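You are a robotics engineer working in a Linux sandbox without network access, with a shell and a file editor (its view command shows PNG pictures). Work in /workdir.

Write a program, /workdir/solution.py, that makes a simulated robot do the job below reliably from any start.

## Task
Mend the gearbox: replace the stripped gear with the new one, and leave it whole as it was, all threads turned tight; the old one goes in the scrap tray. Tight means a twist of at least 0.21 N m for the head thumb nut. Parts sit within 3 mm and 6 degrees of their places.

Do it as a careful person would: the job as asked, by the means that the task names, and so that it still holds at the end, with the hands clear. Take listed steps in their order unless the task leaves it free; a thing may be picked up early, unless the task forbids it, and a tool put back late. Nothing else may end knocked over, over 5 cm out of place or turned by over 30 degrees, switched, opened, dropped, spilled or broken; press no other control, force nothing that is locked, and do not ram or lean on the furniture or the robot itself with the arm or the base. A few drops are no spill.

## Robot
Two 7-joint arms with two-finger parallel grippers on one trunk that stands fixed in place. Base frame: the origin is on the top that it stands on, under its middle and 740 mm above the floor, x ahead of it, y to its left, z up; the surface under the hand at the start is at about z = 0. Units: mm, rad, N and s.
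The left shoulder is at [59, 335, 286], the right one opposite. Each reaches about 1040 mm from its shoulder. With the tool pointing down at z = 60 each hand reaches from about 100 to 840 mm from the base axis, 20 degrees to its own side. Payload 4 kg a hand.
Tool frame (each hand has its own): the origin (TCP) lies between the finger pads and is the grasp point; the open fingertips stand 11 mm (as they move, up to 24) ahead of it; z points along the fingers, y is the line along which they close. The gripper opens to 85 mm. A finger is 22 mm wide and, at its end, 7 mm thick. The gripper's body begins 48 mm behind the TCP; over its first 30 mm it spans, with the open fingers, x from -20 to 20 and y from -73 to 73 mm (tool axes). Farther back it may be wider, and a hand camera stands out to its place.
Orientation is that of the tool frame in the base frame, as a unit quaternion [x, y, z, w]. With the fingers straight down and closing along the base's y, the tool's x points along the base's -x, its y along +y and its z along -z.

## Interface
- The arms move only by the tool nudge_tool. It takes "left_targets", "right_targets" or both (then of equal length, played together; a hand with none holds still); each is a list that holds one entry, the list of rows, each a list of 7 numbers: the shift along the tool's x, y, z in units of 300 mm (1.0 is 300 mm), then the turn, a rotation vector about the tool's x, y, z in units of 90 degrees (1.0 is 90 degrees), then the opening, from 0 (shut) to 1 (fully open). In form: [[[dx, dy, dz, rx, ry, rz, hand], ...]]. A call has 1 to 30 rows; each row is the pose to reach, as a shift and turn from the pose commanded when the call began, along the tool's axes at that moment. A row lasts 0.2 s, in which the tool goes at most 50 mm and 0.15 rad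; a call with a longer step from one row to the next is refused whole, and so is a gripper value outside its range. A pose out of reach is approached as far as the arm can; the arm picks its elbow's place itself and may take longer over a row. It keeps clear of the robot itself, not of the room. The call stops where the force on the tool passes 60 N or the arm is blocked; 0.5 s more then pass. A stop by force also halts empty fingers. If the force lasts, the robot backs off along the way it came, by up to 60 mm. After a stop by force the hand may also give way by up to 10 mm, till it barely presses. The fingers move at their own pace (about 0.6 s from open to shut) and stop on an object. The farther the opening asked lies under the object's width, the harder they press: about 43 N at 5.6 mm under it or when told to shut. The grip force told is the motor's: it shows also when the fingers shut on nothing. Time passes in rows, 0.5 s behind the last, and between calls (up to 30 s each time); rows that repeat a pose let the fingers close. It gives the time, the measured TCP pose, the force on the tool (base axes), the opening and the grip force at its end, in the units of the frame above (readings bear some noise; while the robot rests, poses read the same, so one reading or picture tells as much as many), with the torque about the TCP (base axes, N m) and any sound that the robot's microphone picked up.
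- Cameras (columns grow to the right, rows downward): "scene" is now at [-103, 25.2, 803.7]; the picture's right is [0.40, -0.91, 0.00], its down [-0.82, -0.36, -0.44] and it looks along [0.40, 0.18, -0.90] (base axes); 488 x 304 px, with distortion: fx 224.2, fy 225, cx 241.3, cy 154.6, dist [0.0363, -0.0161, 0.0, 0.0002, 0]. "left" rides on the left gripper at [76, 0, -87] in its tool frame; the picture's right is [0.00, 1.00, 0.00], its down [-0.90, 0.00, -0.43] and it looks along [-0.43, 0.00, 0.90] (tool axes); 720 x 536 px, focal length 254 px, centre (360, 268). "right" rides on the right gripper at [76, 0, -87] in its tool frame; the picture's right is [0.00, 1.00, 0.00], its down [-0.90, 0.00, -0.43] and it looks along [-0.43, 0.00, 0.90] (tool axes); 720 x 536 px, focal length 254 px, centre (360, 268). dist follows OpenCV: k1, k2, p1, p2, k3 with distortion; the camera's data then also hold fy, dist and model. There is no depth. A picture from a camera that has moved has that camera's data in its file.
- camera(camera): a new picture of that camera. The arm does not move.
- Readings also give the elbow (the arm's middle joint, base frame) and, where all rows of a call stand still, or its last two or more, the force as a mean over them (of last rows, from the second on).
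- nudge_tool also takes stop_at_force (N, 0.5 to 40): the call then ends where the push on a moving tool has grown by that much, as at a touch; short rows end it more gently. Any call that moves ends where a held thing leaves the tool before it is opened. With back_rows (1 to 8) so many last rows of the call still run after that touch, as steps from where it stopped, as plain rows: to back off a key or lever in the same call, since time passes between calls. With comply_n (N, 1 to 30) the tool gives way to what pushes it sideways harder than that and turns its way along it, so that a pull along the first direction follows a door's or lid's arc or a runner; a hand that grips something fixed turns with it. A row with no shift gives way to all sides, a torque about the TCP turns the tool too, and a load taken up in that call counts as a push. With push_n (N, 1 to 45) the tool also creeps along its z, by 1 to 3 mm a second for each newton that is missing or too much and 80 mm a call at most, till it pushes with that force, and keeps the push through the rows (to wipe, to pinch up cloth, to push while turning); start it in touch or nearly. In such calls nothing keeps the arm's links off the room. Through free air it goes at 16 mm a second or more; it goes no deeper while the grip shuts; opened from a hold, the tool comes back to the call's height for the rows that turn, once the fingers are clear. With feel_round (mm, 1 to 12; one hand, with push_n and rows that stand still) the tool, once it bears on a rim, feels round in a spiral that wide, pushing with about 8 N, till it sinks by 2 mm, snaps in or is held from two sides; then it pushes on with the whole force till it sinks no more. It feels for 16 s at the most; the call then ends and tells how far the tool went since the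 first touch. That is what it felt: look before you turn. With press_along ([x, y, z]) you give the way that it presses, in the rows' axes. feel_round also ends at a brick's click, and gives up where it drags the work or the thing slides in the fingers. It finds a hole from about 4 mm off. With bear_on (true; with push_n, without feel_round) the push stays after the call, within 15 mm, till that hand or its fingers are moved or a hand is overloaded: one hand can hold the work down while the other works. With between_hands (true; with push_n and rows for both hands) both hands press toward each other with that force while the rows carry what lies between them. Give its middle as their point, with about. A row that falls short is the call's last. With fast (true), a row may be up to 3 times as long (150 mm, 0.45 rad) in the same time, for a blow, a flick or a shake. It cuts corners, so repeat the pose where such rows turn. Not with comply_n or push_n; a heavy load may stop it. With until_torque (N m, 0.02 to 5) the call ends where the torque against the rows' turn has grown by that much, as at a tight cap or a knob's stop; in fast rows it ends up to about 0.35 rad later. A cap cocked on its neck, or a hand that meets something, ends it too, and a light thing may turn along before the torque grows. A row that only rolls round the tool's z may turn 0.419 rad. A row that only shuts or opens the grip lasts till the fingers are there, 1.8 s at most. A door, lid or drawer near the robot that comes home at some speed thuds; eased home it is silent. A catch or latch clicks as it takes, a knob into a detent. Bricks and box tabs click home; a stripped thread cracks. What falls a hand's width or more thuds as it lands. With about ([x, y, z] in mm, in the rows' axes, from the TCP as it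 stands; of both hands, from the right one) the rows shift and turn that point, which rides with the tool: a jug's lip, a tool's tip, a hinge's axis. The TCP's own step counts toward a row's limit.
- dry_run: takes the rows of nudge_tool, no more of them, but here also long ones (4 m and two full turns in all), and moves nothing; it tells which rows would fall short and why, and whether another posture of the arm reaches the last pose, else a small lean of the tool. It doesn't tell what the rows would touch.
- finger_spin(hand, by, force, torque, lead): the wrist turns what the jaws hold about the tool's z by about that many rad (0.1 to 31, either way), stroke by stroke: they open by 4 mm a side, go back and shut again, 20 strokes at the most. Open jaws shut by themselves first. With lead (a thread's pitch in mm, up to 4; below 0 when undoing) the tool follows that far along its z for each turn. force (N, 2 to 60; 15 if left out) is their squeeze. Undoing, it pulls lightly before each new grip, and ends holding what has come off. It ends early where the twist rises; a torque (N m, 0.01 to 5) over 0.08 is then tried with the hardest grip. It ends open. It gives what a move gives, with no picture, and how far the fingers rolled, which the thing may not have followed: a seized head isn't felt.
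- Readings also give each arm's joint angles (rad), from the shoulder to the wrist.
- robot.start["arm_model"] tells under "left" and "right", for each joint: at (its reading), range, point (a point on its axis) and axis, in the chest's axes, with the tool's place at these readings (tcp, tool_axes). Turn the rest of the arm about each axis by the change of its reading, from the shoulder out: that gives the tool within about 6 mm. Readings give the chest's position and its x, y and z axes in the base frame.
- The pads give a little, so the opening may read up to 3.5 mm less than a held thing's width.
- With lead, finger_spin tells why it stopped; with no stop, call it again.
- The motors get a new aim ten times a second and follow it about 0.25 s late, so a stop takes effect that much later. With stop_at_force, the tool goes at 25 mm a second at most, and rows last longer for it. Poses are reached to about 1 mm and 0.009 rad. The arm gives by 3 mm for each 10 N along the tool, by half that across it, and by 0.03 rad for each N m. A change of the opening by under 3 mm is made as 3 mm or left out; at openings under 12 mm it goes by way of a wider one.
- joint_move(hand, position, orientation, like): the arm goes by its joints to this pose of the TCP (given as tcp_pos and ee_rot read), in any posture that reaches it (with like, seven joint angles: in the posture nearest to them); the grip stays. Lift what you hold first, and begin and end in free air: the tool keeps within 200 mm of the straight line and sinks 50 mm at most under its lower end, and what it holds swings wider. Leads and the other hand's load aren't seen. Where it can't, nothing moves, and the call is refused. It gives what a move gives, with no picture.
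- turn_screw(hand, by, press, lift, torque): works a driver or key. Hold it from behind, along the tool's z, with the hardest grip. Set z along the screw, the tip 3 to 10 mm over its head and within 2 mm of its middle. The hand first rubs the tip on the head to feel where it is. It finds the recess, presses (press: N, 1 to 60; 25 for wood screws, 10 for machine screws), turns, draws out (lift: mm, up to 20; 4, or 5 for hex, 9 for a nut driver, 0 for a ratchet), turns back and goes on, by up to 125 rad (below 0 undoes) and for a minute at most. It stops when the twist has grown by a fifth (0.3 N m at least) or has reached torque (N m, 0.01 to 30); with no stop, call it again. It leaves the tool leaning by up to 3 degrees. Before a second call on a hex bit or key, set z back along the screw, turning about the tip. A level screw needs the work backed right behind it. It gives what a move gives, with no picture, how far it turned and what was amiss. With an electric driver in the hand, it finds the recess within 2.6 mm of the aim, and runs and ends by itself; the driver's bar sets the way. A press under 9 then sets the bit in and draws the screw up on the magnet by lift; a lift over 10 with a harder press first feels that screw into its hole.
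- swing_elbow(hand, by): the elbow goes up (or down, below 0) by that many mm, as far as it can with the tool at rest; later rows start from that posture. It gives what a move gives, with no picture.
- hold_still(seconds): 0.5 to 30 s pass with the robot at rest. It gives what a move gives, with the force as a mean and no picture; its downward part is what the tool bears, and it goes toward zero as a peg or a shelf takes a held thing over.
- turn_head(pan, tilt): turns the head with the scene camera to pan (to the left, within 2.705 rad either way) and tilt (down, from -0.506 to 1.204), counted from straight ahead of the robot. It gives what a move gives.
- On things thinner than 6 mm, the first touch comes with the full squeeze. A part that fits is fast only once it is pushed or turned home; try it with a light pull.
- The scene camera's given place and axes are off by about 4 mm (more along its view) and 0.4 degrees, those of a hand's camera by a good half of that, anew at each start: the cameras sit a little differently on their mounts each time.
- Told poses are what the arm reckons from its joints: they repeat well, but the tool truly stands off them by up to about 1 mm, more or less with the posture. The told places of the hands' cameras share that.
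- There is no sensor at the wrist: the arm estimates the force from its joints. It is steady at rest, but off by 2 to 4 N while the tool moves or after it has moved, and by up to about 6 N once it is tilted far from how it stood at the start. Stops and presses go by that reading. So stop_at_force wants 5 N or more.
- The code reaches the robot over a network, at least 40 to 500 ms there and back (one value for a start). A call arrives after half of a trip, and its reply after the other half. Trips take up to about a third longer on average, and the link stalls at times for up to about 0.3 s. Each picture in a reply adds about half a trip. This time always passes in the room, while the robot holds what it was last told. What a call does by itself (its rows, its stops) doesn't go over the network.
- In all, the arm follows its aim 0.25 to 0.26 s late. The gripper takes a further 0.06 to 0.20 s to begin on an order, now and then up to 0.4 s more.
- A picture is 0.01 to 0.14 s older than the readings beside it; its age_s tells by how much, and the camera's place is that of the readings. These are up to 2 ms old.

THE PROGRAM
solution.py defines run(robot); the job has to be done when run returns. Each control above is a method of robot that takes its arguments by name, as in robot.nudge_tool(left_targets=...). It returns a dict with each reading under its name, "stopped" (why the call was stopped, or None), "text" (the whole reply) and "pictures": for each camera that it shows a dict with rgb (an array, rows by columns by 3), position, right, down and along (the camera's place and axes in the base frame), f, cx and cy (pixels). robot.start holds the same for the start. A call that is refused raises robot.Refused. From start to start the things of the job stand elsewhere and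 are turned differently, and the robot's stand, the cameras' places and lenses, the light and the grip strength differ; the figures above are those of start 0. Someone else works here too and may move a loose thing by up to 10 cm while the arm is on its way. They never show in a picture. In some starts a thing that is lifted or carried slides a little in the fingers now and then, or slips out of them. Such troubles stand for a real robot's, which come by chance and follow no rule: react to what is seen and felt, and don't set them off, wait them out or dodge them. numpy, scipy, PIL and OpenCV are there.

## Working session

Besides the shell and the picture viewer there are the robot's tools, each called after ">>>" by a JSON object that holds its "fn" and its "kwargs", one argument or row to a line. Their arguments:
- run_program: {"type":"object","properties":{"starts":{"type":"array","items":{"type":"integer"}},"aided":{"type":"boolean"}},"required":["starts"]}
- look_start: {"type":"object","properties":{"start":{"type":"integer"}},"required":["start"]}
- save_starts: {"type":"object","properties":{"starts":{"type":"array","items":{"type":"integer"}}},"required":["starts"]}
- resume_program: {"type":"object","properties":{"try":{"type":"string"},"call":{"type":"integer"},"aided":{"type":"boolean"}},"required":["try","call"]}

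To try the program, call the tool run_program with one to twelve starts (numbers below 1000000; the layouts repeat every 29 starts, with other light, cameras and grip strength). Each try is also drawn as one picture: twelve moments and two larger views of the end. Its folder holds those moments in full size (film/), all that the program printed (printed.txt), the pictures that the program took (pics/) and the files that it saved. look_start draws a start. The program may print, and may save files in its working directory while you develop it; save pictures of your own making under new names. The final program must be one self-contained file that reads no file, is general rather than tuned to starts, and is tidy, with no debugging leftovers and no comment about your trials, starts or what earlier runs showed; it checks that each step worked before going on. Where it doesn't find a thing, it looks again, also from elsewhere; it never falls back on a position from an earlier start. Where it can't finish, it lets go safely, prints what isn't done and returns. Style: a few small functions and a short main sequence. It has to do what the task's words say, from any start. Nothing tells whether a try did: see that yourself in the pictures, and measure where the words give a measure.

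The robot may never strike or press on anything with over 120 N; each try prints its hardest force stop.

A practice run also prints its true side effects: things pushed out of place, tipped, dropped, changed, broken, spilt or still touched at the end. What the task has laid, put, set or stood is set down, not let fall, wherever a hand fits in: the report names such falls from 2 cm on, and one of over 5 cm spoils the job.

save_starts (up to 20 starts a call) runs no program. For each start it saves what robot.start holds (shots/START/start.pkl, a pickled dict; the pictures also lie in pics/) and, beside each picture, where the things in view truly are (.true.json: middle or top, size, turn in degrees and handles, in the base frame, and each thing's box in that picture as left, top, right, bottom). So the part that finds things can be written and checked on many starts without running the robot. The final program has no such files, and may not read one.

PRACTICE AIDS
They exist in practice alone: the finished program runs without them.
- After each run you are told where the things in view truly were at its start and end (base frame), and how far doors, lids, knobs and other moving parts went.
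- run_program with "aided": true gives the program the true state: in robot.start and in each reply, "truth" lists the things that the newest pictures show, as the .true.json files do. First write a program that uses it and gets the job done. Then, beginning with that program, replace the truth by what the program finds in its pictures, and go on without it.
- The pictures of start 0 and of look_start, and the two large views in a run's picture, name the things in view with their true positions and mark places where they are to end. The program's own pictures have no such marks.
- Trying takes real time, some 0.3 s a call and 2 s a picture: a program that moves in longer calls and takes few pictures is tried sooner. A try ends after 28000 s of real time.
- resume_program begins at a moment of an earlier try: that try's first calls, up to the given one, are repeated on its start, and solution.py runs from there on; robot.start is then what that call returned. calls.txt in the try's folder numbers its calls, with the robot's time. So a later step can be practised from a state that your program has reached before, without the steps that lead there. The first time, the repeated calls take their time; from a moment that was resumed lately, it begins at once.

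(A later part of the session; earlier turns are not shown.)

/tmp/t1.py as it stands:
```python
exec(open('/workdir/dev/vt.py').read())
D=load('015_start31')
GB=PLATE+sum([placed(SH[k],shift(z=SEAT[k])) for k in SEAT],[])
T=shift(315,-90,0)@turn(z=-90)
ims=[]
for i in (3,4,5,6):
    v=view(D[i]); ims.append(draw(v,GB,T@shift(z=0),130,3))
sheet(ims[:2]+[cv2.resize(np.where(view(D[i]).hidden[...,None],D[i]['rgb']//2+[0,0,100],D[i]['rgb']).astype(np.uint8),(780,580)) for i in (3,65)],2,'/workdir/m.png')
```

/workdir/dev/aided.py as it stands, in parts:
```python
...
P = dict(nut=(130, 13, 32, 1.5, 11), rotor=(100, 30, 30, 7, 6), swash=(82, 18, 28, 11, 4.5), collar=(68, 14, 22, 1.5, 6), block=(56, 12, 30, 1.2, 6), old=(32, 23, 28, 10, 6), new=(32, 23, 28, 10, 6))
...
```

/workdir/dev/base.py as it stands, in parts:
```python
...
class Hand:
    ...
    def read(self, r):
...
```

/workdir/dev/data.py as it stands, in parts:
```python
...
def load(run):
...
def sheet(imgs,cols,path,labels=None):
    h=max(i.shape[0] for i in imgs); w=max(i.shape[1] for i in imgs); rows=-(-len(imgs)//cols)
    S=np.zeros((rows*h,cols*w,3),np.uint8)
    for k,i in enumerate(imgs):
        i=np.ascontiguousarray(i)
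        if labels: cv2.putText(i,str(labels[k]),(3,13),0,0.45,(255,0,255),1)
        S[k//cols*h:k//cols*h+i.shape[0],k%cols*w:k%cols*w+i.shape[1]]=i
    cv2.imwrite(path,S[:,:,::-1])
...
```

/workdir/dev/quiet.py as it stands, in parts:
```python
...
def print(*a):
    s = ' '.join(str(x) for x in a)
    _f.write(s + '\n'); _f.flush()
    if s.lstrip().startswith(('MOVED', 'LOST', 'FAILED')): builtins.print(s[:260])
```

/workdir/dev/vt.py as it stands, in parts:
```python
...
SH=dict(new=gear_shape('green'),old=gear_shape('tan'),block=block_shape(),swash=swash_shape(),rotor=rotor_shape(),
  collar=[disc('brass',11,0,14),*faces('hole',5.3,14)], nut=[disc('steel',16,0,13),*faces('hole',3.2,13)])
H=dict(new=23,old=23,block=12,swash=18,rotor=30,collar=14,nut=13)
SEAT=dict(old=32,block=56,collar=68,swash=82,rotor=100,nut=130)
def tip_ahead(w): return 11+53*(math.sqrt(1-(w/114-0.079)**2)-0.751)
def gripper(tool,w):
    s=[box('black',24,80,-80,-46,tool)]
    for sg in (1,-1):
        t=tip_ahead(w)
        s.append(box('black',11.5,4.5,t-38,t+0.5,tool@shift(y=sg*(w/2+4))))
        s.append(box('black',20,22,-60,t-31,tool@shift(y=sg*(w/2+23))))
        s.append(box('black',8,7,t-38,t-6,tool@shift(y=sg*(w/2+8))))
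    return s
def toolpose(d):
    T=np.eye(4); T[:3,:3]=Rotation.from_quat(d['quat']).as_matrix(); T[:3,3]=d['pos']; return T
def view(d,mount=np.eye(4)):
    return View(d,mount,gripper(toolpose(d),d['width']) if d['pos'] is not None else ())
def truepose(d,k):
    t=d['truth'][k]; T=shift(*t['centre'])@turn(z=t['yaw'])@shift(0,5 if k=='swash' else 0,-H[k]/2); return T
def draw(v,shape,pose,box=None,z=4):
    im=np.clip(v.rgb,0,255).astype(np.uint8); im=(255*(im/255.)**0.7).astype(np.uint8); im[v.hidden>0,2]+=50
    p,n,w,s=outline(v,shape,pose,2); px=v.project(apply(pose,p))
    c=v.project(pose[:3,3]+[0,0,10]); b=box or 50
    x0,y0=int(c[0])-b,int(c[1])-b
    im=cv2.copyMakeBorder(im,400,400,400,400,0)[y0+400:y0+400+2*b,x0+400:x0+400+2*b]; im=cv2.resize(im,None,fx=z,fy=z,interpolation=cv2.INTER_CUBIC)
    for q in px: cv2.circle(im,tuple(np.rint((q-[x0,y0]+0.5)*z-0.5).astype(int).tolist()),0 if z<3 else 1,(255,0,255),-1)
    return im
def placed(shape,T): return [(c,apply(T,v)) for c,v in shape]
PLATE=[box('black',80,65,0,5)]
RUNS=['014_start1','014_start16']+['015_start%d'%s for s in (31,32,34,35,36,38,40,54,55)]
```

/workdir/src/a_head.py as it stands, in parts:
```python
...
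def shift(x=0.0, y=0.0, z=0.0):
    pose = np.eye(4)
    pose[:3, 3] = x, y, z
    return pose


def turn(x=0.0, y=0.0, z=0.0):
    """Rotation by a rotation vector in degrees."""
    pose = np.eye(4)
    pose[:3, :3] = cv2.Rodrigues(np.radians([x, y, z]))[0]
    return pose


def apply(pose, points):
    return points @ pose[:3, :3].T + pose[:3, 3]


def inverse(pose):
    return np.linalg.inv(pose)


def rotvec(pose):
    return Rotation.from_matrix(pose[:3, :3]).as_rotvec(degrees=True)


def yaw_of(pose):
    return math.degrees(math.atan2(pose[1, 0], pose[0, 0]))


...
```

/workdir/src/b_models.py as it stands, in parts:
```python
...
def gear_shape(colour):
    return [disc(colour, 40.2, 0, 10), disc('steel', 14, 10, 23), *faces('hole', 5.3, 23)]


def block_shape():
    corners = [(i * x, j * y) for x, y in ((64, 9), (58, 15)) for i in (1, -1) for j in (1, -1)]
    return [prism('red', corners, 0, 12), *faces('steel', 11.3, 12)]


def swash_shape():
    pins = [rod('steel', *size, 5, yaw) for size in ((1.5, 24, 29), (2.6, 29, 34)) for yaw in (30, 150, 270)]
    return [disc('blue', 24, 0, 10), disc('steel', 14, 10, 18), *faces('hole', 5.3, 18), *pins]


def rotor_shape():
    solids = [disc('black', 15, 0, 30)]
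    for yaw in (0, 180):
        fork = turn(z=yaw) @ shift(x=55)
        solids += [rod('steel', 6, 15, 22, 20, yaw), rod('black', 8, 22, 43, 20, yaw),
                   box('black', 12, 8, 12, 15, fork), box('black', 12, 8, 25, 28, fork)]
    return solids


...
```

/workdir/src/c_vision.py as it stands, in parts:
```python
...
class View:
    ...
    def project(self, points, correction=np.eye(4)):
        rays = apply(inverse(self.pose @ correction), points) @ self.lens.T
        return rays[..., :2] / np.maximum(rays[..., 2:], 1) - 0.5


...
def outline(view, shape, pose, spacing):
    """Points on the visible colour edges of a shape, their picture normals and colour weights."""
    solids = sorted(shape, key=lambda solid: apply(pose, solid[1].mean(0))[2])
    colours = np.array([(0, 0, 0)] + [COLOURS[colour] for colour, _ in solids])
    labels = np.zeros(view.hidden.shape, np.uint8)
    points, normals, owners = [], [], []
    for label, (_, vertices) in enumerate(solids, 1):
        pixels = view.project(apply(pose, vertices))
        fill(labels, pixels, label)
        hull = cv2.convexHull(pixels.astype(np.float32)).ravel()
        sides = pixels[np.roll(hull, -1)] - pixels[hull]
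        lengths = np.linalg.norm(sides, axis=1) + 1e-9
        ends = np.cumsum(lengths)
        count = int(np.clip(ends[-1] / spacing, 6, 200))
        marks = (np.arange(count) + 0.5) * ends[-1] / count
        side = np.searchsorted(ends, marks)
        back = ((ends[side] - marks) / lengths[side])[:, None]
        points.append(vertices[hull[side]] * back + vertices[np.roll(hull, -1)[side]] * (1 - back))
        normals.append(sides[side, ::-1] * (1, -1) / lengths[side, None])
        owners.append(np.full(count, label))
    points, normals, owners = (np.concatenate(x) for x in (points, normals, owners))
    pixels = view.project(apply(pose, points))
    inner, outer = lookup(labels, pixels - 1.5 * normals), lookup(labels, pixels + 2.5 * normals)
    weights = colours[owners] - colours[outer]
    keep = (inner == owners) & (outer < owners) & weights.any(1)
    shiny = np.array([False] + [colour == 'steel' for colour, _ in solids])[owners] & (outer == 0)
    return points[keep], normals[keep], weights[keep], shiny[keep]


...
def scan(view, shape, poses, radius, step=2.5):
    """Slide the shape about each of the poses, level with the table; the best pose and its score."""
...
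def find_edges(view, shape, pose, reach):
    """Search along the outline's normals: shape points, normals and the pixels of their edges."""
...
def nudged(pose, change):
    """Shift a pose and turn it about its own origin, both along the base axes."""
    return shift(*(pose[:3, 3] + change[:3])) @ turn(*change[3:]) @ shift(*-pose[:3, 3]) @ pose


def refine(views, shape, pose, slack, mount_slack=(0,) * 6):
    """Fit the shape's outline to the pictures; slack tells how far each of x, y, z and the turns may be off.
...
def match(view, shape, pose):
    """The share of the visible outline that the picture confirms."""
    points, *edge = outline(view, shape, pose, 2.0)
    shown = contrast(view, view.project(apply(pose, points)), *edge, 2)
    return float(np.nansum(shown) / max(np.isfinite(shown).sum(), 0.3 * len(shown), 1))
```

View /workdir/m.png

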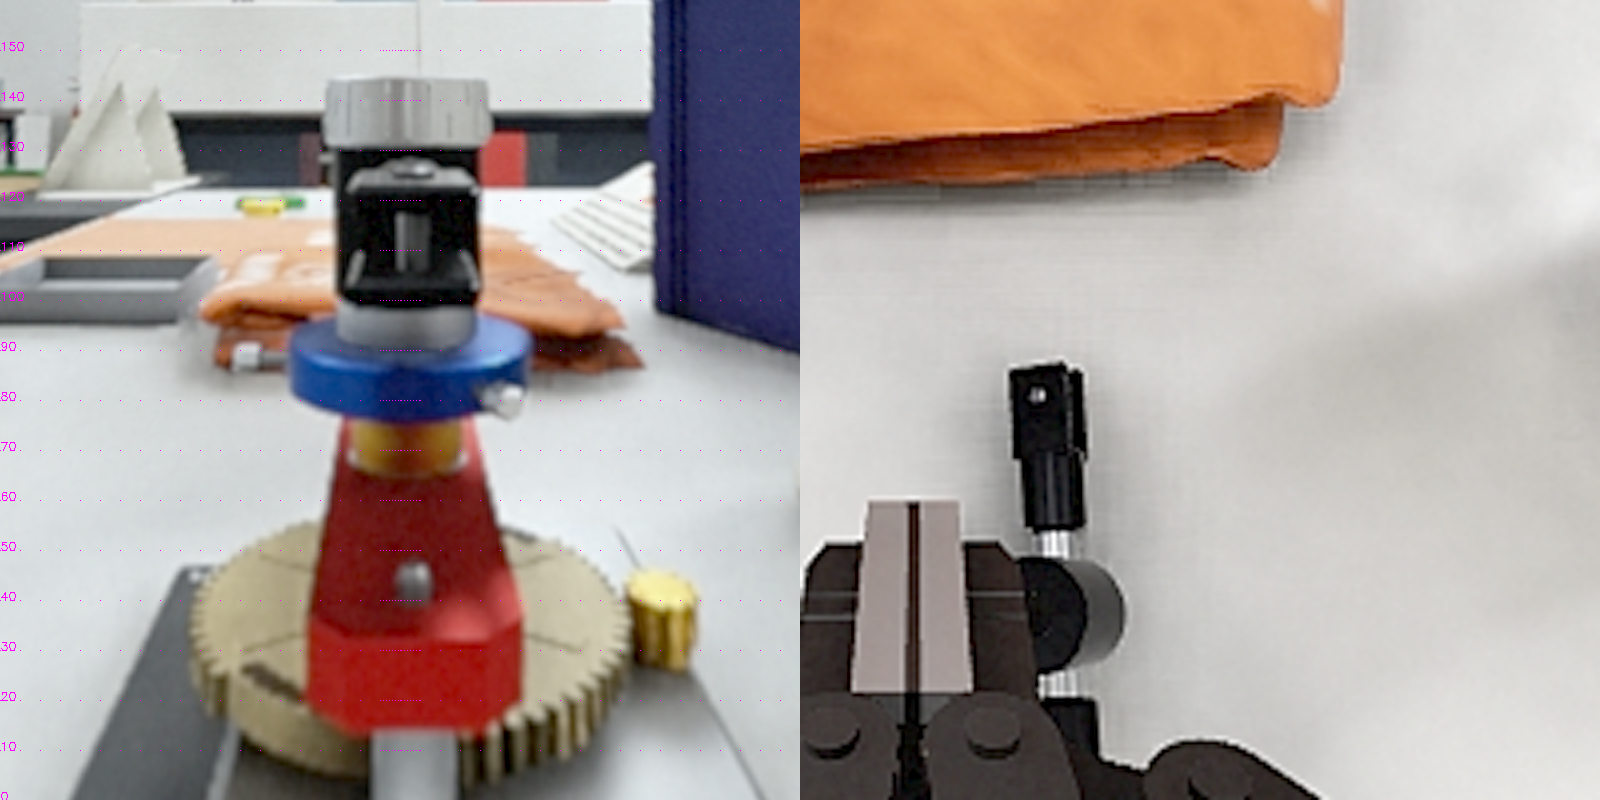

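```bash
cd /workdir && sed -i 's/cv2.convexHull(pixels.astype(np.float32)).ravel()/cv2.convexHull(pixels.astype(np.float32), returnPoints=False).ravel()/' src/c_vision.py && python /tmp/t1.py && echo ok
```

```text
ok
```

View /workdir/m.png

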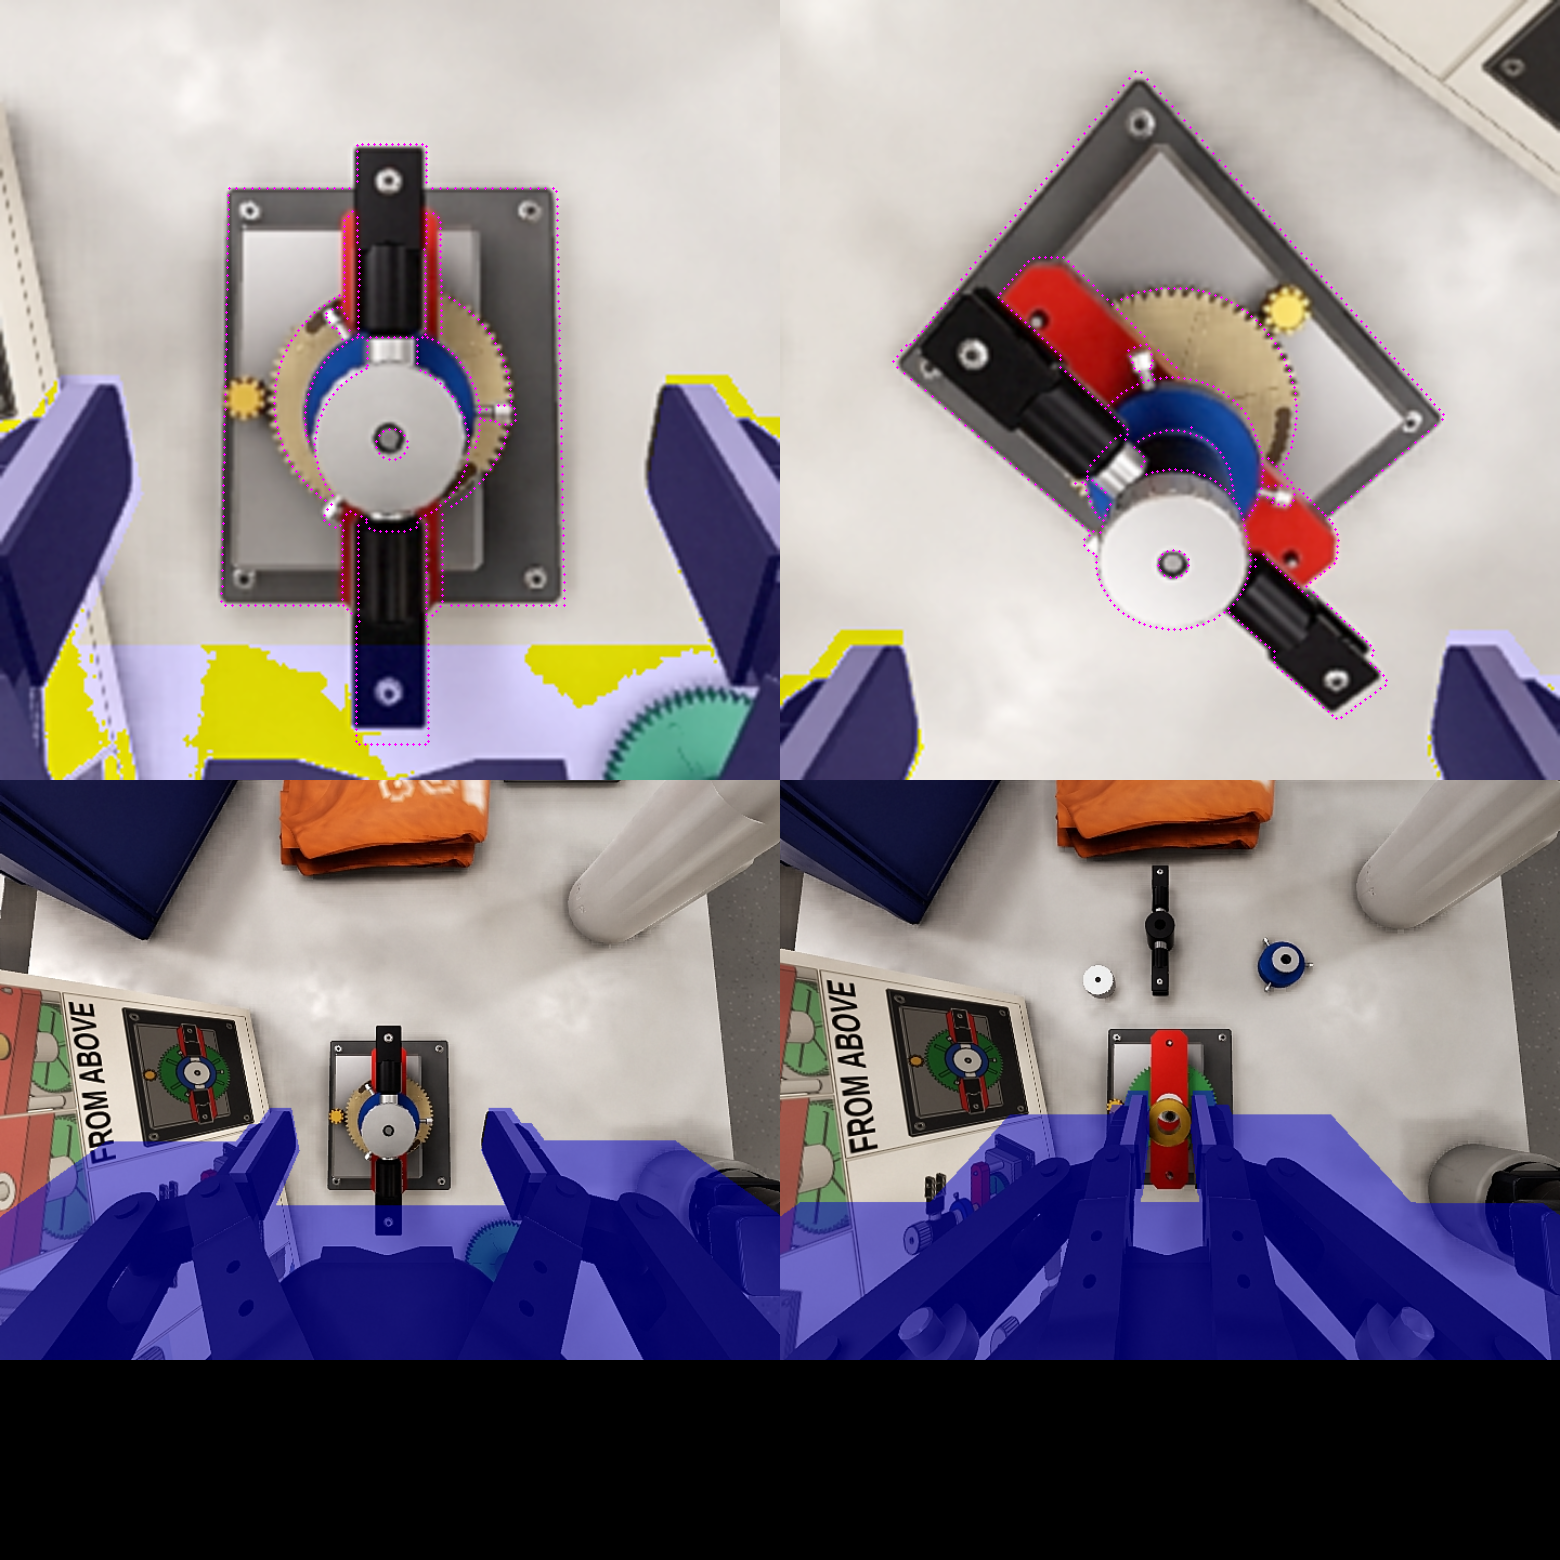

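```bash
cd /workdir && python - <<'EOF'
import re
s=open('dev/vt.py').read()
a=s.index('def gripper'); b=s.index('def toolpose')
s=s[:a]+'''def gripper(tool,w):
    s=[box('black',19,80,-80,-50,tool)]
    t=tip_ahead(w)
    for sg in (1,-1):
        s.append(box('black',11.5,4.5,t-38,t+0.5,tool@shift(y=sg*(w/2+4))))
        s.append(box('black',14,22,-60,t-31,tool@shift(y=sg*(w/2+22))))
    return s
'''+s[b:]
open('dev/vt.py','w').write(s)
EOF
cat > /tmp/t2.py <<'EOF'
exec(open('/workdir/dev/vt.py').read())
np.set_printoptions(precision=2,suppress=True,linewidth=200)
GB=PLATE+sum([placed(SH[k],shift(z=SEAT[k])) for k in SEAT],[])
import pickle
out={}
for r in RUNS:
    D=load(r); M=np.array(D[3]['truth']['nut']['centre'][:2]); T0=shift(*M,0)@turn(z=-90)
    t=time.time()
    V=[view(D[i]) for i in (3,4,5,6)]
    T,mount=refine(V,GB,shift(1,-1,1)@T0@turn(z=1),(5,5,5,0,0,3),(2,2,3,.3,.3,.3))
    print(r,'M err',T[:3,3]-T0[:3,3],round(yaw_of(T),2),'mount',mount[:3,3],rotvec(mount),'match',np.array([match(v,GB,T) for v in V]),round(time.time()-t,2))
    out[r]=(T,mount)
    s=''
    for d in D:
        if d['tag'] in('near','mounted') and d['name']!='nut':
            k=d['name']; P=truepose(d,k)
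            if P[2,3]<20: continue
            P[2,3]=SEAT.get(k,32); v=view(d,mount)
            Q,_=refine([v],SH[k],P,(3,3,3,0,0,5*(k in('rotor','block','swash'))))
            if r in RUNS[:3]: print('    ',d['tag'],k,Q[:3,3]-T[:3,3]-[0,0,P[2,3]],round(yaw_of(Q)-yaw_of(P),1),round(match(v,SH[k],Q),2))
pickle.dump(out,open('/tmp/cal.pkl','wb'))
EOF
python /tmp/t2.py
```

```text
014_start1 M err [-0.29 -0.25 -0.32] -89.92 mount [ 0.11 -3.04 -4.2 ] [ 0.19 -0.08  0.1 ] match [0.9  0.89 0.94 0.89] 0.15
     near rotor [-0.11  0.42  1.44] 0.1 0.93
     near swash [-0.22 -0.09 -1.18] 0.3 0.91
     near collar [-0.23  0.05  1.81] 0.0 0.66
     near block [-0.22 -0.57 -0.18] 0.1 0.97
     near old [-0.17 -0.53  0.53] 0.0 0.73
     mounted new [-0.16 -0.05  5.5 ] 0.0 0.93
     mounted block [-0.33 -1.68  0.87] -0.1 1.0
     mounted collar [0.52 0.14 1.67] 0.0 0.69
     mounted swash [ 0.27 -0.22 -0.47] 0.2 0.93
     mounted rotor [-0.15 -0.17 -1.99] 0.1 0.99
014_start16 M err [-0.22  0.37  0.3 ] -90.26 mount [ 0.14  0.55 -0.69] [-0.04 -0.13  0.09] match [0.91 0.88 0.92 0.93] 0.14
     near rotor [0.25 1.06 1.25] -0.2 0.99
     near swash [ 0.39  0.45 -0.79] -0.1 0.9
     near collar [-0.17  0.24  3.84] 0.0 0.66
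     near block [ 0.36 -0.18  0.39] -0.2 0.97
     near old [-0.21  0.23  0.69] 0.0 0.78
     mounted new [-0.42 -0.39  5.44] 0.0 0.94
     mounted block [ 0.31 -1.43  1.14] -0.3 1.0
     mounted collar [-0.14  0.24  2.51] 0.0 0.67
     mounted swash [ 0.06 -0.28  0.75] -0.3 0.93
     mounted rotor [ 0.28 -0.19 -2.64] -0.3 0.99
015_start31 M err [-0.05 -0.63 -1.  ] -89.82 mount [ 0.37  0.83 -1.97] [ 0.25  0.08 -0.21] match [0.92 0.9  0.95 0.92] 0.15
     near rotor [-0.02  0.82  2.47] 0.3 0.98
     near swash [ 0.05  0.1  -1.54] 0.2 0.9
     near collar [ 0.08  0.36 -0.78] 0.0 0.75
     near block [-0.18  0.15  0.04] 0.2 0.97
     near old [-0.05  0.4  -1.37] 0.0 0.81
     mounted new [-0.63 -0.44  2.89] 0.0 0.95
     mounted block [ 0.46 -0.89  0.61] 0.1 1.0
     mounted collar [-0.13 -0.39 -0.43] 0.0 0.78
     mounted swash [-0.58 -0.43 -1.72] 0.1 0.94
     mounted rotor [ 0.46 -0.56 -0.94] 0.3 1.0
015_start32 M err [-0.34 -0.51 -1.06] -89.81 mount [ 0.91 -2.22  3.67] [ 0.03 -0.14 -0.16] match [0.92 0.87 0.92 0.91] 0.14
015_start34 M err [ 0.44 -0.21  0.21] -89.71 mount [-2.78 -0.24 -0.26] [ 0.03  0.23 -0.21] match [0.92 0.9  0.93 0.92] 0.14
015_start35 M err [-0.39  0.47  0.54] -89.66 mount [-0.82 -0.11 -5.2 ] [ 0.01  0.05 -0.28] match [0.91 0.91 0.92 0.91] 0.14
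015_start36 M err [ 0.6  -0.48 -0.42] -89.8 mount [1.35 0.56 1.99] [-0.    0.23 -0.4 ] match [0.93 0.9  0.93 0.93] 0.15
015_start38 M err [-0.05  0.13 -1.35] -89.95 mount [ 0.33  3.68 -0.6 ] [0.36 0.08 0.05] match [0.91 0.89 0.93 0.91] 0.14
015_start40 M err [ 0.77 -0.29 -0.14] -89.92 mount [-1.75  0.36 -2.93] [0.02 0.01 0.11] match [0.92 0.89 0.92 0.91] 0.14
015_start54 M err [-0.85 -0.06  0.41] -89.82 mount [-0.36 -0.35 -0.72] [-0.01  0.36 -0.23] match [0.91 0.89 0.94 0.91] 0.14
015_start55 M err [-0.43 -0.7  -0.18] -90.07 mount [-0.46  0.54  1.74] [ 0.03 -0.08 -0.03] match [0.92 0.9  0.93 0.94] 0.15
```

```bash
cd /workdir && cat > /tmp/t3.py <<'EOF'
exec(open('/workdir/dev/vt.py').read())
np.set_printoptions(precision=2,suppress=True,linewidth=200)
import pickle,collections
cal=pickle.load(open('/tmp/cal.pkl','rb'))
def feat(k,p):
    r=math.hypot(p[0],p[1])
    if k in('new','old','swash','collar','nut'):
        if k=='swash' and r>24.5: return 'pins'
        return 'r%d z%d'%(round(r),round(p[2])) if abs(p[2]-round(p[2]))<.01 else 'side'
    if k=='block': return ('ring' if r<12 else 'end' if abs(p[0])>63.9 else 'long' if abs(p[1])>14.9 else 'cham')+' z%d'%round(p[2]/12)
    if k=='plate': return ('end' if abs(abs(p[0])-np.abs(PLATE[0][1][:,0]).max())<.1 else 'long')+' z%d'%(p[2]>1)
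    if k=='rotor':
        if r<15.1: return 'hub z%d'%round(p[2]/30)
        if abs(p[0])<22.1: return 'spindle'
        if abs(p[0])<42.9: return 'grip'
        return ('end' if abs(p[0])>66.9 else 'fork')+' z%d'%(p[2]>20)
R=collections.defaultdict(list)
for r in RUNS:
    D=load(r); T,mount=cal[r]
    for d in D:
        if d['tag'] in('near','over','left','shut','mounted','put','cal'):
            v=view(d,mount)
            for k in list(SH)+['plate']:
                if k=='plate':
                    if d['tag']!='cal': continue
                    P=T; sh=PLATE
                else:
                    if k not in d['truth'] or d['truth'][k]['tilt']>0: continue
                    P=truepose(d,k); sh=SH[k]
                    if P[2,3]>20:
                        if k!=d['name'] and not(d['tag']=='cal' and k in('nut','rotor')): continue
                        P[2,3]=SEAT.get(k,32)
                    else: P[2,3]=0 if k!='old' else 4
                    P[2,3]+=T[2,3]
                    if np.linalg.norm(P[:3,3]-v.pose[:3,3])>300 or match(v,sh,P)<0.3: continue
                Q,_=refine([v],sh,P,(3,3,0,0,0,5*(k in('rotor','block','swash','plate'))))
                p,n,e=find_edges(v,sh,Q,3)
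                if len(p)<20: continue
                W=apply(Q,p); px=v.project(W); res=((e-px)*n).sum(1)
                dz=((v.project(W+[0,0,1])-px)*n).sum(1); sc=v.lens[0,0]/apply(inverse(v.pose),W)[:,2]
                for a,b,c,q in zip(res,sc,dz,p): R[(k,feat(k,q))].append((a,b,c))
for key in sorted(R):
    A=np.array(R[key])
    if len(A)<100: continue
    f=least_squares(lambda x:A[:,1]*x[0]+A[:,2]*x[1]-A[:,0],[0,0],loss='cauchy',f_scale=.5).x
    g=least_squares(lambda x:A[:,1]*x[0]+A[:,2]*x[1]+x[2]-A[:,0],[0,0,0],loss='cauchy',f_scale=.5).x
    print(key,len(A),'grow,dz',f,'| with px bias',g,'mad',np.median(np.abs(A[:,1]*f[0]+A[:,2]*f[1]-A[:,0])).round(2))
EOF
time python /tmp/t3.py
```

```text
('block', 'cham z0') 202 grow,dz [-0.84 -1.35] | with px bias [ 0.31 -1.04 -1.24] mad 0.26
('block', 'cham z1') 1513 grow,dz [ 0.27 -0.75] | with px bias [ 0.19 -0.73  0.12] mad 0.13
('block', 'end z0') 242 grow,dz [-1.02 -2.14] | with px bias [ 1.73  0.59 -1.68] mad 0.09
('block', 'end z1') 1651 grow,dz [ 0.15 -0.25] | with px bias [ 0.08 -0.25  0.1 ] mad 0.13
('block', 'long z0') 1600 grow,dz [-0.09  7.65] | with px bias [ 0.2   7.71 -0.34] mad 0.16
('block', 'long z1') 11873 grow,dz [ 0.1  -0.91] | with px bias [ 0.31 -0.91 -0.32] mad 0.16
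('block', 'ring z1') 5254 grow,dz [ 0.5  -0.06] | with px bias [-0.12 -0.06  0.92] mad 0.31
('collar', 'r11 z0') 1820 grow,dz [-0.28  0.7 ] | with px bias [ 0.31  0.33 -0.96] mad 0.28
('collar', 'r11 z14') 3392 grow,dz [-0.12 -0.49] | with px bias [-0.02 -0.48 -0.17] mad 0.24
('collar', 'r5 z14') 2203 grow,dz [ 0.14 -0.16] | with px bias [ 0.05 -0.16  0.15] mad 0.29
('collar', 'side') 725 grow,dz [-0.46  0.65] | with px bias [ 0.45  0.   -1.3 ] mad 0.37
('new', 'r14 z10') 168 grow,dz [-0.   -0.94] | with px bias [-0.13 -0.96  0.21] mad 0.28
('new', 'r14 z23') 1960 grow,dz [0.12 0.15] | with px bias [0.12 0.15 0.01] mad 0.17
('new', 'r40 z0') 839 grow,dz [0.62 1.18] | with px bias [ 2.96  1.6  -2.96] mad 0.74
('new', 'r40 z10') 4885 grow,dz [ 0.84 -1.7 ] | with px bias [-0.49 -1.35  1.36] mad 0.63
('new', 'r5 z23') 1045 grow,dz [-0.02  0.55] | with px bias [ 0.15  0.55 -0.3 ] mad 0.19
('new', 'side') 338 grow,dz [0.08 1.  ] | with px bias [-2.03  0.24  3.7 ] mad 1.52
('nut', 'r16 z0') 8306 grow,dz [-0.03 -0.05] | with px bias [-0.5  -0.15  0.64] mad 0.69
('nut', 'r16 z13') 8066 grow,dz [-0.28  0.33] | with px bias [-0.43  0.37  0.21] mad 0.28
('nut', 'r3 z13') 3184 grow,dz [-0.19  0.5 ] | with px bias [ 0.6   0.55 -1.23] mad 0.41
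('nut', 'side') 3499 grow,dz [-0.04  1.  ] | with px bias [ 2.11 -1.99 -3.8 ] mad 0.95
('old', 'r14 z10') 280 grow,dz [-0.13  6.12] | with px bias [ 0.02  6.97 -0.23] mad 0.18
('old', 'r14 z23') 2480 grow,dz [-0.1  -0.77] | with px bias [-0.09 -0.78 -0.02] mad 0.21
('old', 'r40 z10') 3532 grow,dz [ 0.36 -1.75] | with px bias [-0.69 -1.02  1.39] mad 0.68
('old', 'r5 z23') 1014 grow,dz [0.06 0.58] | with px bias [ 0.11  0.55 -0.08] mad 0.21
('plate', 'end z1') 3356 grow,dz [0.05 0.93] | with px bias [-0.24  0.79  0.3 ] mad 0.11
('plate', 'long z0') 650 grow,dz [0.29 5.37] | with px bias [-2.39  7.24  2.69] mad 0.07
('plate', 'long z1') 3790 grow,dz [0.08 0.67] | with px bias [-0.12  0.6   0.19] mad 0.09
('rotor', 'end z0') 2605 grow,dz [-0.24 -0.08] | with px bias [ 0.22 -0.13 -0.71] mad 0.25
('rotor', 'end z1') 5451 grow,dz [-0.02 -0.99] | with px bias [ 0.53 -0.93 -1.02] mad 0.47
('rotor', 'fork z0') 5841 grow,dz [-0.02  0.22] | with px bias [-0.12  0.2   0.15] mad 0.23
('rotor', 'fork z1') 17575 grow,dz [ 0.3  -1.04] | with px bias [ 0.51 -1.08 -0.33] mad 0.23
('rotor', 'grip') 17707 grow,dz [0.35 0.36] | with px bias [ 0.76  0.29 -0.63] mad 0.3
('rotor', 'hub z0') 8271 grow,dz [-0.67  0.23] | with px bias [-0.82  0.21  0.19] mad 0.41
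('rotor', 'hub z1') 12179 grow,dz [-0.18  0.11] | with px bias [ 0.33  0.02 -0.78] mad 0.31
('rotor', 'spindle') 15284 grow,dz [-0.09 -0.21] | with px bias [ 0.23 -0.23 -0.54] mad 0.71
('swash', 'pins') 7956 grow,dz [-0.47  0.25] | with px bias [-0.27  0.24 -0.29] mad 0.6
('swash', 'r14 z10') 3247 grow,dz [0.05 0.38] | with px bias [ 0.34  0.34 -0.43] mad 0.99
('swash', 'r14 z18') 7258 grow,dz [ 0.34 -0.8 ] | with px bias [ 0.48 -0.82 -0.21] mad 0.2
('swash', 'r24 z0') 3590 grow,dz [-1.12 -0.63] | with px bias [ 0.63 -0.76 -2.27] mad 0.47
('swash', 'r24 z10') 11341 grow,dz [-0.15 -0.66] | with px bias [ 0.27 -0.72 -0.6 ] mad 0.18
('swash', 'r5 z18') 4051 grow,dz [-0.03 -0.05] | with px bias [ 0.24 -0.05 -0.43] mad 0.23
('swash', 'side') 2723 grow,dz [-0.24  2.61] | with px bias [ 0.12  2.59 -0.54] mad 0.45
real	0m25.986s
user	0m26.092s
sys	0m0.300s
```

```bash
cd /workdir && sed -i "s/disc(colour, 40.2, 0, 10), disc('steel', 14, 10, 23)/disc(colour, 40.7, 0, 9), disc('steel', 14, 9, 23)/; s/faces('steel', 11.3, 12)/faces('steel', 11.7, 12)/; s/disc('blue', 24, 0, 10), disc('steel', 14, 10, 18)/disc('blue', 23.8, 0, 9.5), disc('steel', 14.2, 9.5, 18)/; s/box('black', 12, 8, 25, 28, fork)/box('black', 12, 8.1, 25, 27.5, fork)/" src/b_models.py && sed -i "s/box('black',80,65,0,5)/box('black',80,65,0,6)/; s/disc('brass',11,/disc('brass',10.85,/; s/disc('steel',16,/disc('steel',15.8,/; s/faces('hole',3.2,13)/faces('hole',3.05,13)/" dev/vt.py && python /tmp/t2.py | grep -v "^    " | cut -c1-100 && cat > /tmp/t4.py <<'EOF'
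exec(open('/workdir/dev/vt.py').read())
np.set_printoptions(precision=2,suppress=True,linewidth=200)
import pickle,collections
cal=pickle.load(open('/tmp/cal.pkl','rb'))
R=collections.defaultdict(list); rng=np.random.default_rng(0); bad=[]
for r in RUNS:
    D=load(r); T,mount=cal[r]; off=T[:3,3]-[*D[3]['truth']['nut']['centre'][:2],0]
    for d in D:
        if d['tag'] in('above','lifted','carried'):
            k=d['name']; v=view(d,mount); P=shift(*off)@truepose(d,k); P[2,3]+=0.5*(k in('old','new','nut'))*0
            res=[]
            for j in range(3):
                P0=nudged(P,np.r_[rng.uniform(-2,2,2),rng.uniform(-4,4),0,0,rng.uniform(-5,5)])
                ys=(-8,-4,0,4,8) if k in('rotor','block','swash') else (0,)
                s,P1=scan(v,SH[k],[P0@turn(z=y) for y in ys],5,1.0)
                Q,_=refine([v],SH[k],P1,(3,3,4,1,1,5*(k in('rotor','block','swash'))))
                res.append([*(Q[:3,3]-P[:3,3]),*rotvec(Q@inverse(P)),match(v,SH[k],Q),s])
            res=np.array(res)
            if k not in('rotor','block','swash'): res[:,5]=0
            R[k].append((res.mean(0),res.std(0)))
            if np.abs(res[:,:2]).max()>1.6 or np.abs(res[:,2]).max()>3.5 or np.abs(res[:,5]).max()>2.5: print(r,d['tag'],k,res[np.abs(res[:,:3]).sum(1).argmax()]); bad.append(draw(v,SH[k],Q,65,2))
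for k in R:
    A=np.array(R[k]); print(k,len(A),'mean',A[:,0].mean(0),'\n    sd',A[:,0].std(0),'\n    repeat',A[:,1].mean(0),'min match',A[:,0,6].min().round(2))
if bad: sheet(bad[:18],6,'/workdir/m.png')
EOF
time python /tmp/t4.py
```

```text
014_start1 M err [-0.3  -0.3  -0.48] -89.92 mount [ 0.06 -3.33 -4.47] [ 0.12 -0.07  0.1 ] match [0.8
014_start16 M err [-0.21  0.31 -0.03] -90.27 mount [ 0.18  0.22 -0.84] [-0.1  -0.14  0.1 ] match [0.
015_start31 M err [-0.04 -0.68 -1.22] -89.85 mount [ 0.32  0.45 -2.21] [ 0.17  0.09 -0.2 ] match [0.
015_start32 M err [-0.32 -0.58 -1.38] -89.82 mount [ 0.87 -2.52  3.46] [-0.03 -0.13 -0.15] match [0.
015_start34 M err [ 0.45 -0.23  0.09] -89.74 mount [-2.82 -0.49 -0.53] [-0.04  0.24 -0.19] match [0.
015_start35 M err [-0.38  0.46  0.53] -89.69 mount [-0.86 -0.3  -5.54] [-0.05  0.05 -0.26] match [0.
015_start36 M err [ 0.61 -0.55 -0.69] -89.82 mount [1.34 0.24 1.78] [-0.07  0.23 -0.37] match [0.93 
015_start38 M err [-0.04  0.09 -1.44] -89.95 mount [ 0.23  3.57 -0.88] [0.33 0.1  0.04] match [0.91 
015_start40 M err [ 0.78 -0.34 -0.21] -89.91 mount [-1.87  0.16 -3.29] [-0.03  0.03  0.1 ] match [0.
015_start54 M err [-0.84 -0.1   0.15] -89.83 mount [-0.39 -0.7  -0.9 ] [-0.08  0.37 -0.22] match [0.
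015_start55 M err [-0.43 -0.73 -0.25] -90.06 mount [-0.53  0.33  1.46] [-0.02 -0.07 -0.04] match [0.
014_start1 lifted rotor [ 0.34  1.29  4.74  3.02 -0.06  0.12  0.94  0.72]
014_start1 carried rotor [-0.5   0.88  4.03  2.61  0.36  0.    0.85  0.62]
014_start1 lifted swash [ 0.41 -0.46  0.78 -0.39  0.08 -7.48  0.9   0.67]
014_start1 lifted rotor [0.51 1.58 4.47 2.5  0.2  0.06 0.86 0.69]
014_start1 above rotor [-0.31  1.81  4.27  3.19  0.15  0.08  0.92  0.64]
014_start16 lifted rotor [ 0.5   1.4   3.96  2.93 -0.15 -0.21  0.92  0.72]
014_start16 carried rotor [ 0.51  1.92  3.64  2.45 -0.19 -0.21  0.89  0.58]
014_start16 lifted rotor [ 0.67  1.75  4.02  2.42  0.03 -0.29  0.88  0.64]
014_start16 above rotor [ 0.07  1.37  4.75  2.95 -0.11 -0.27  0.93  0.66]
015_start31 lifted rotor [-0.2   1.95  3.98  2.85  0.01  0.16  0.94  0.6 ]
015_start31 carried rotor [-0.47  1.71  3.22  2.82 -0.27  0.05  0.87  0.57]
015_start31 lifted rotor [ 0.06  1.79  2.84  2.6  -0.28  0.08  0.92  0.72]
015_start31 above rotor [-0.28  1.2   4.    2.69 -0.17  0.2   0.95  0.73]
015_start32 lifted rotor [ 0.44  1.88  4.31  3.38 -0.25  0.12  0.92  0.65]
015_start32 carried rotor [-0.22  0.52  3.9   2.4  -0.51  0.21  0.86  0.61]
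015_start32 lifted rotor [-0.02  0.69  3.56  2.23  0.03  0.15  0.88  0.73]
015_start32 above rotor [-0.08  1.87  4.89  3.09  0.15  0.18  0.92  0.58]
015_start34 lifted rotor [ 0.42  1.58  4.92  3.54 -0.73  0.25  0.93  0.56]
015_start34 carried rotor [-0.1   1.41  3.91  2.52 -0.19  0.19  0.9   0.58]
015_start34 carried collar [-0.45  0.34 -3.7   0.31  0.14  0.    0.99  0.77]
015_start34 lifted rotor [ 0.24  1.49  3.96  2.56 -0.6   0.11  0.89  0.72]
015_start34 above rotor [ 0.43  1.26  4.29  3.07 -0.57  0.13  0.92  0.62]
015_start35 lifted rotor [0.52 1.69 4.39 2.96 0.17 0.39 0.95 0.73]
015_start35 carried rotor [-0.    2.16  3.14  2.6   0.2   0.39  0.9   0.59]
015_start35 lifted rotor [0.38 1.73 4.07 2.71 0.08 0.43 0.89 0.62]
015_start35 above rotor [0.44 1.79 4.24 2.84 0.02 0.42 0.94 0.68]
015_start36 lifted rotor [ 0.4   1.86  5.01  3.15 -0.22  0.25  0.92  0.61]
015_start36 carried rotor [-0.45  1.07  4.36  2.73 -0.12  0.19  0.89  0.72]
015_start36 carried collar [ 0.18  0.21 -4.2   0.16 -0.04  0.    0.94  0.82]
015_start36 lifted collar [ 0.2  -0.41 -4.71  0.17  0.04  0.    0.97  0.78]
015_start36 lifted rotor [-0.42  1.92  4.49  2.7   0.08  0.28  0.88  0.74]
015_start36 above rotor [0.41 2.22 4.21 2.91 0.17 0.29 0.92 0.63]
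015_start38 lifted rotor [ 0.29  0.88  4.1   2.49 -0.36  0.01  0.95  0.6 ]
015_start38 carried rotor [-0.28  1.36  3.76  2.11  0.05  0.    0.91  0.59]
015_start38 lifted collar [ 0.53  0.36 -3.58 -0.04  0.04  0.    0.99  0.81]
015_start40 lifted rotor [-0.19  1.6   4.96  2.89 -0.92  0.07  0.94  0.6 ]
015_start40 carried rotor [ 0.16  1.07  4.44  2.18 -0.35  0.02  0.88  0.58]
015_start40 carried collar [ 0.14 -0.16 -4.44  0.47  0.17  0.    0.98  0.8 ]
015_start40 above swash [ 0.05  0.08  1.47  0.15 -1.17  5.3   0.88  0.7 ]
015_start40 lifted rotor [ 0.34  1.85  4.26  2.19  0.   -0.02  0.89  0.63]
015_start40 above rotor [ 0.16  1.64  4.61  2.8  -0.02 -0.    0.95  0.64]
015_start54 lifted rotor [ 0.15  1.99  4.35  3.16 -0.28  0.06  0.93  0.74]
015_start54 carried rotor [ 0.14  1.26  4.41  2.56 -0.07 -0.    0.88  0.54]
015_start54 carried swash [ 0.3  -0.06 -0.58 -0.48 -0.48  1.32  0.74  0.63]
015_start54 lifted swash [-0.26  0.13 -0.23 -1.7  -0.11 -0.57  0.77  0.64]
015_start54 lifted rotor [ 0.06  1.62  3.91  2.36 -0.08 -0.01  0.89  0.7 ]
015_start54 above rotor [ 0.44  1.87  5.16  3.22 -0.15  0.11  0.91  0.58]
015_start55 lifted rotor [0.34 2.21 4.84 3.13 0.2  0.03 0.93 0.74]
015_start55 carried rotor [ 0.37  2.46  4.19  2.43  0.13 -0.    0.88  0.54]
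015_start55 lifted rotor [-0.11  2.51  3.86  2.82 -0.43 -0.02  0.89  0.64]
015_start55 above rotor [ 0.12  1.45  3.7   2.98 -0.36  0.12  0.92  0.61]
nut 45 mean [ 0.01  0.11  0.63 -0.27  0.01  0.    0.87  0.75] 
    sd [0.33 0.55 0.59 0.28 0.37 0.   0.09 0.05] 
    repeat [0.02 0.04 0.05 0.03 0.03 0.   0.   0.02] min match 0.67
rotor 44 mean [ 0.13  1.53  4.04  2.67 -0.13  0.1   0.91  0.66] 
    sd [0.32 0.46 0.6  0.38 0.26 0.16 0.03 0.04] 
    repeat [0.01 0.04 0.1  0.06 0.03 0.   0.   0.05] min match 0.86
swash 44 mean [ 0.21 -0.08  0.19 -0.45 -0.26 -0.18  0.84  0.66] 
    sd [0.36 0.33 0.55 0.64 0.45 1.03 0.08 0.06] 
    repeat [0.03 0.01 0.03 0.04 0.08 0.35 0.   0.02] min match 0.73
collar 44 mean [-0.    0.01 -0.53  0.37 -0.    0.    0.98  0.78] 
    sd [0.36 0.38 2.43 0.39 0.09 0.   0.02 0.04] 
    repeat [0.01 0.04 0.14 0.08 0.02 0.   0.   0.02] min match 0.92
block 44 mean [ 0.1  -0.29  0.27 -0.85 -0.18  0.04  0.99  0.71] 
    sd [0.37 0.4  0.51 0.31 0.26 0.2  0.01 0.04] 
    repeat [0.   0.   0.02 0.02 0.01 0.   0.   0.04] min match 0.96
old 22 mean [-0.32 -0.26 -0.72 -1.18  0.93  0.    0.77  0.54] 
    sd [0.49 0.41 1.05 0.72 0.95 0.   0.06 0.04] 
    repeat [0.04 0.03 0.07 0.06 0.1  0.   0.   0.02] min match 0.65
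new 22 mean [ 0.02 -0.27 -0.59 -0.95  0.45  0.    0.89  0.64] 
    sd [0.33 0.54 0.91 0.88 0.55 0.   0.04 0.04] 
    repeat [0.09 0.06 0.22 0.19 0.27 0.   0.01 0.02] min match 0.82
real	0m36.359s
user	0m36.210s
sys	0m0.304s
```

```bash
cd /workdir && cat > /tmp/t5.py <<'EOF'
exec(open('/workdir/dev/vt.py').read())
import pickle
cal=pickle.load(open('/tmp/cal.pkl','rb'))
r='015_start31'; D=load(r); T,mount=cal[r]; off=T[:3,3]-[315,-90,0]
d=D[79]; v=view(d,mount); P=shift(*off)@truepose(d,'rotor')
Q,_=refine([v],SH['rotor'],P,(3,3,0,0,0,5)); a=draw(v,SH['rotor'],Q,150,3)[:,300:600]
Q,_=refine([v],SH['rotor'],P,(3,3,4,1,1,5)); b=draw(v,SH['rotor'],Q,150,3)[:,300:600]
d=D[76]; v=view(d,mount); P=shift(*off)@truepose(d,'rotor')
Q,_=refine([v],SH['rotor'],P,(3,3,0,0,0,5)); c=draw(v,SH['rotor'],Q,112,4)[:,300:600]
d=D[6]; v=view(d,mount); P=T@shift(z=100)
Q,_=refine([v],SH['rotor'],P,(3,3,0,0,0,5)); e=np.rot90(draw(v,SH['rotor'],Q,112,4))[:,300:600]
sheet([a,b,c,e],4,'/workdir/m.png')
EOF
python /tmp/t5.py
```

```text
(no output)
```

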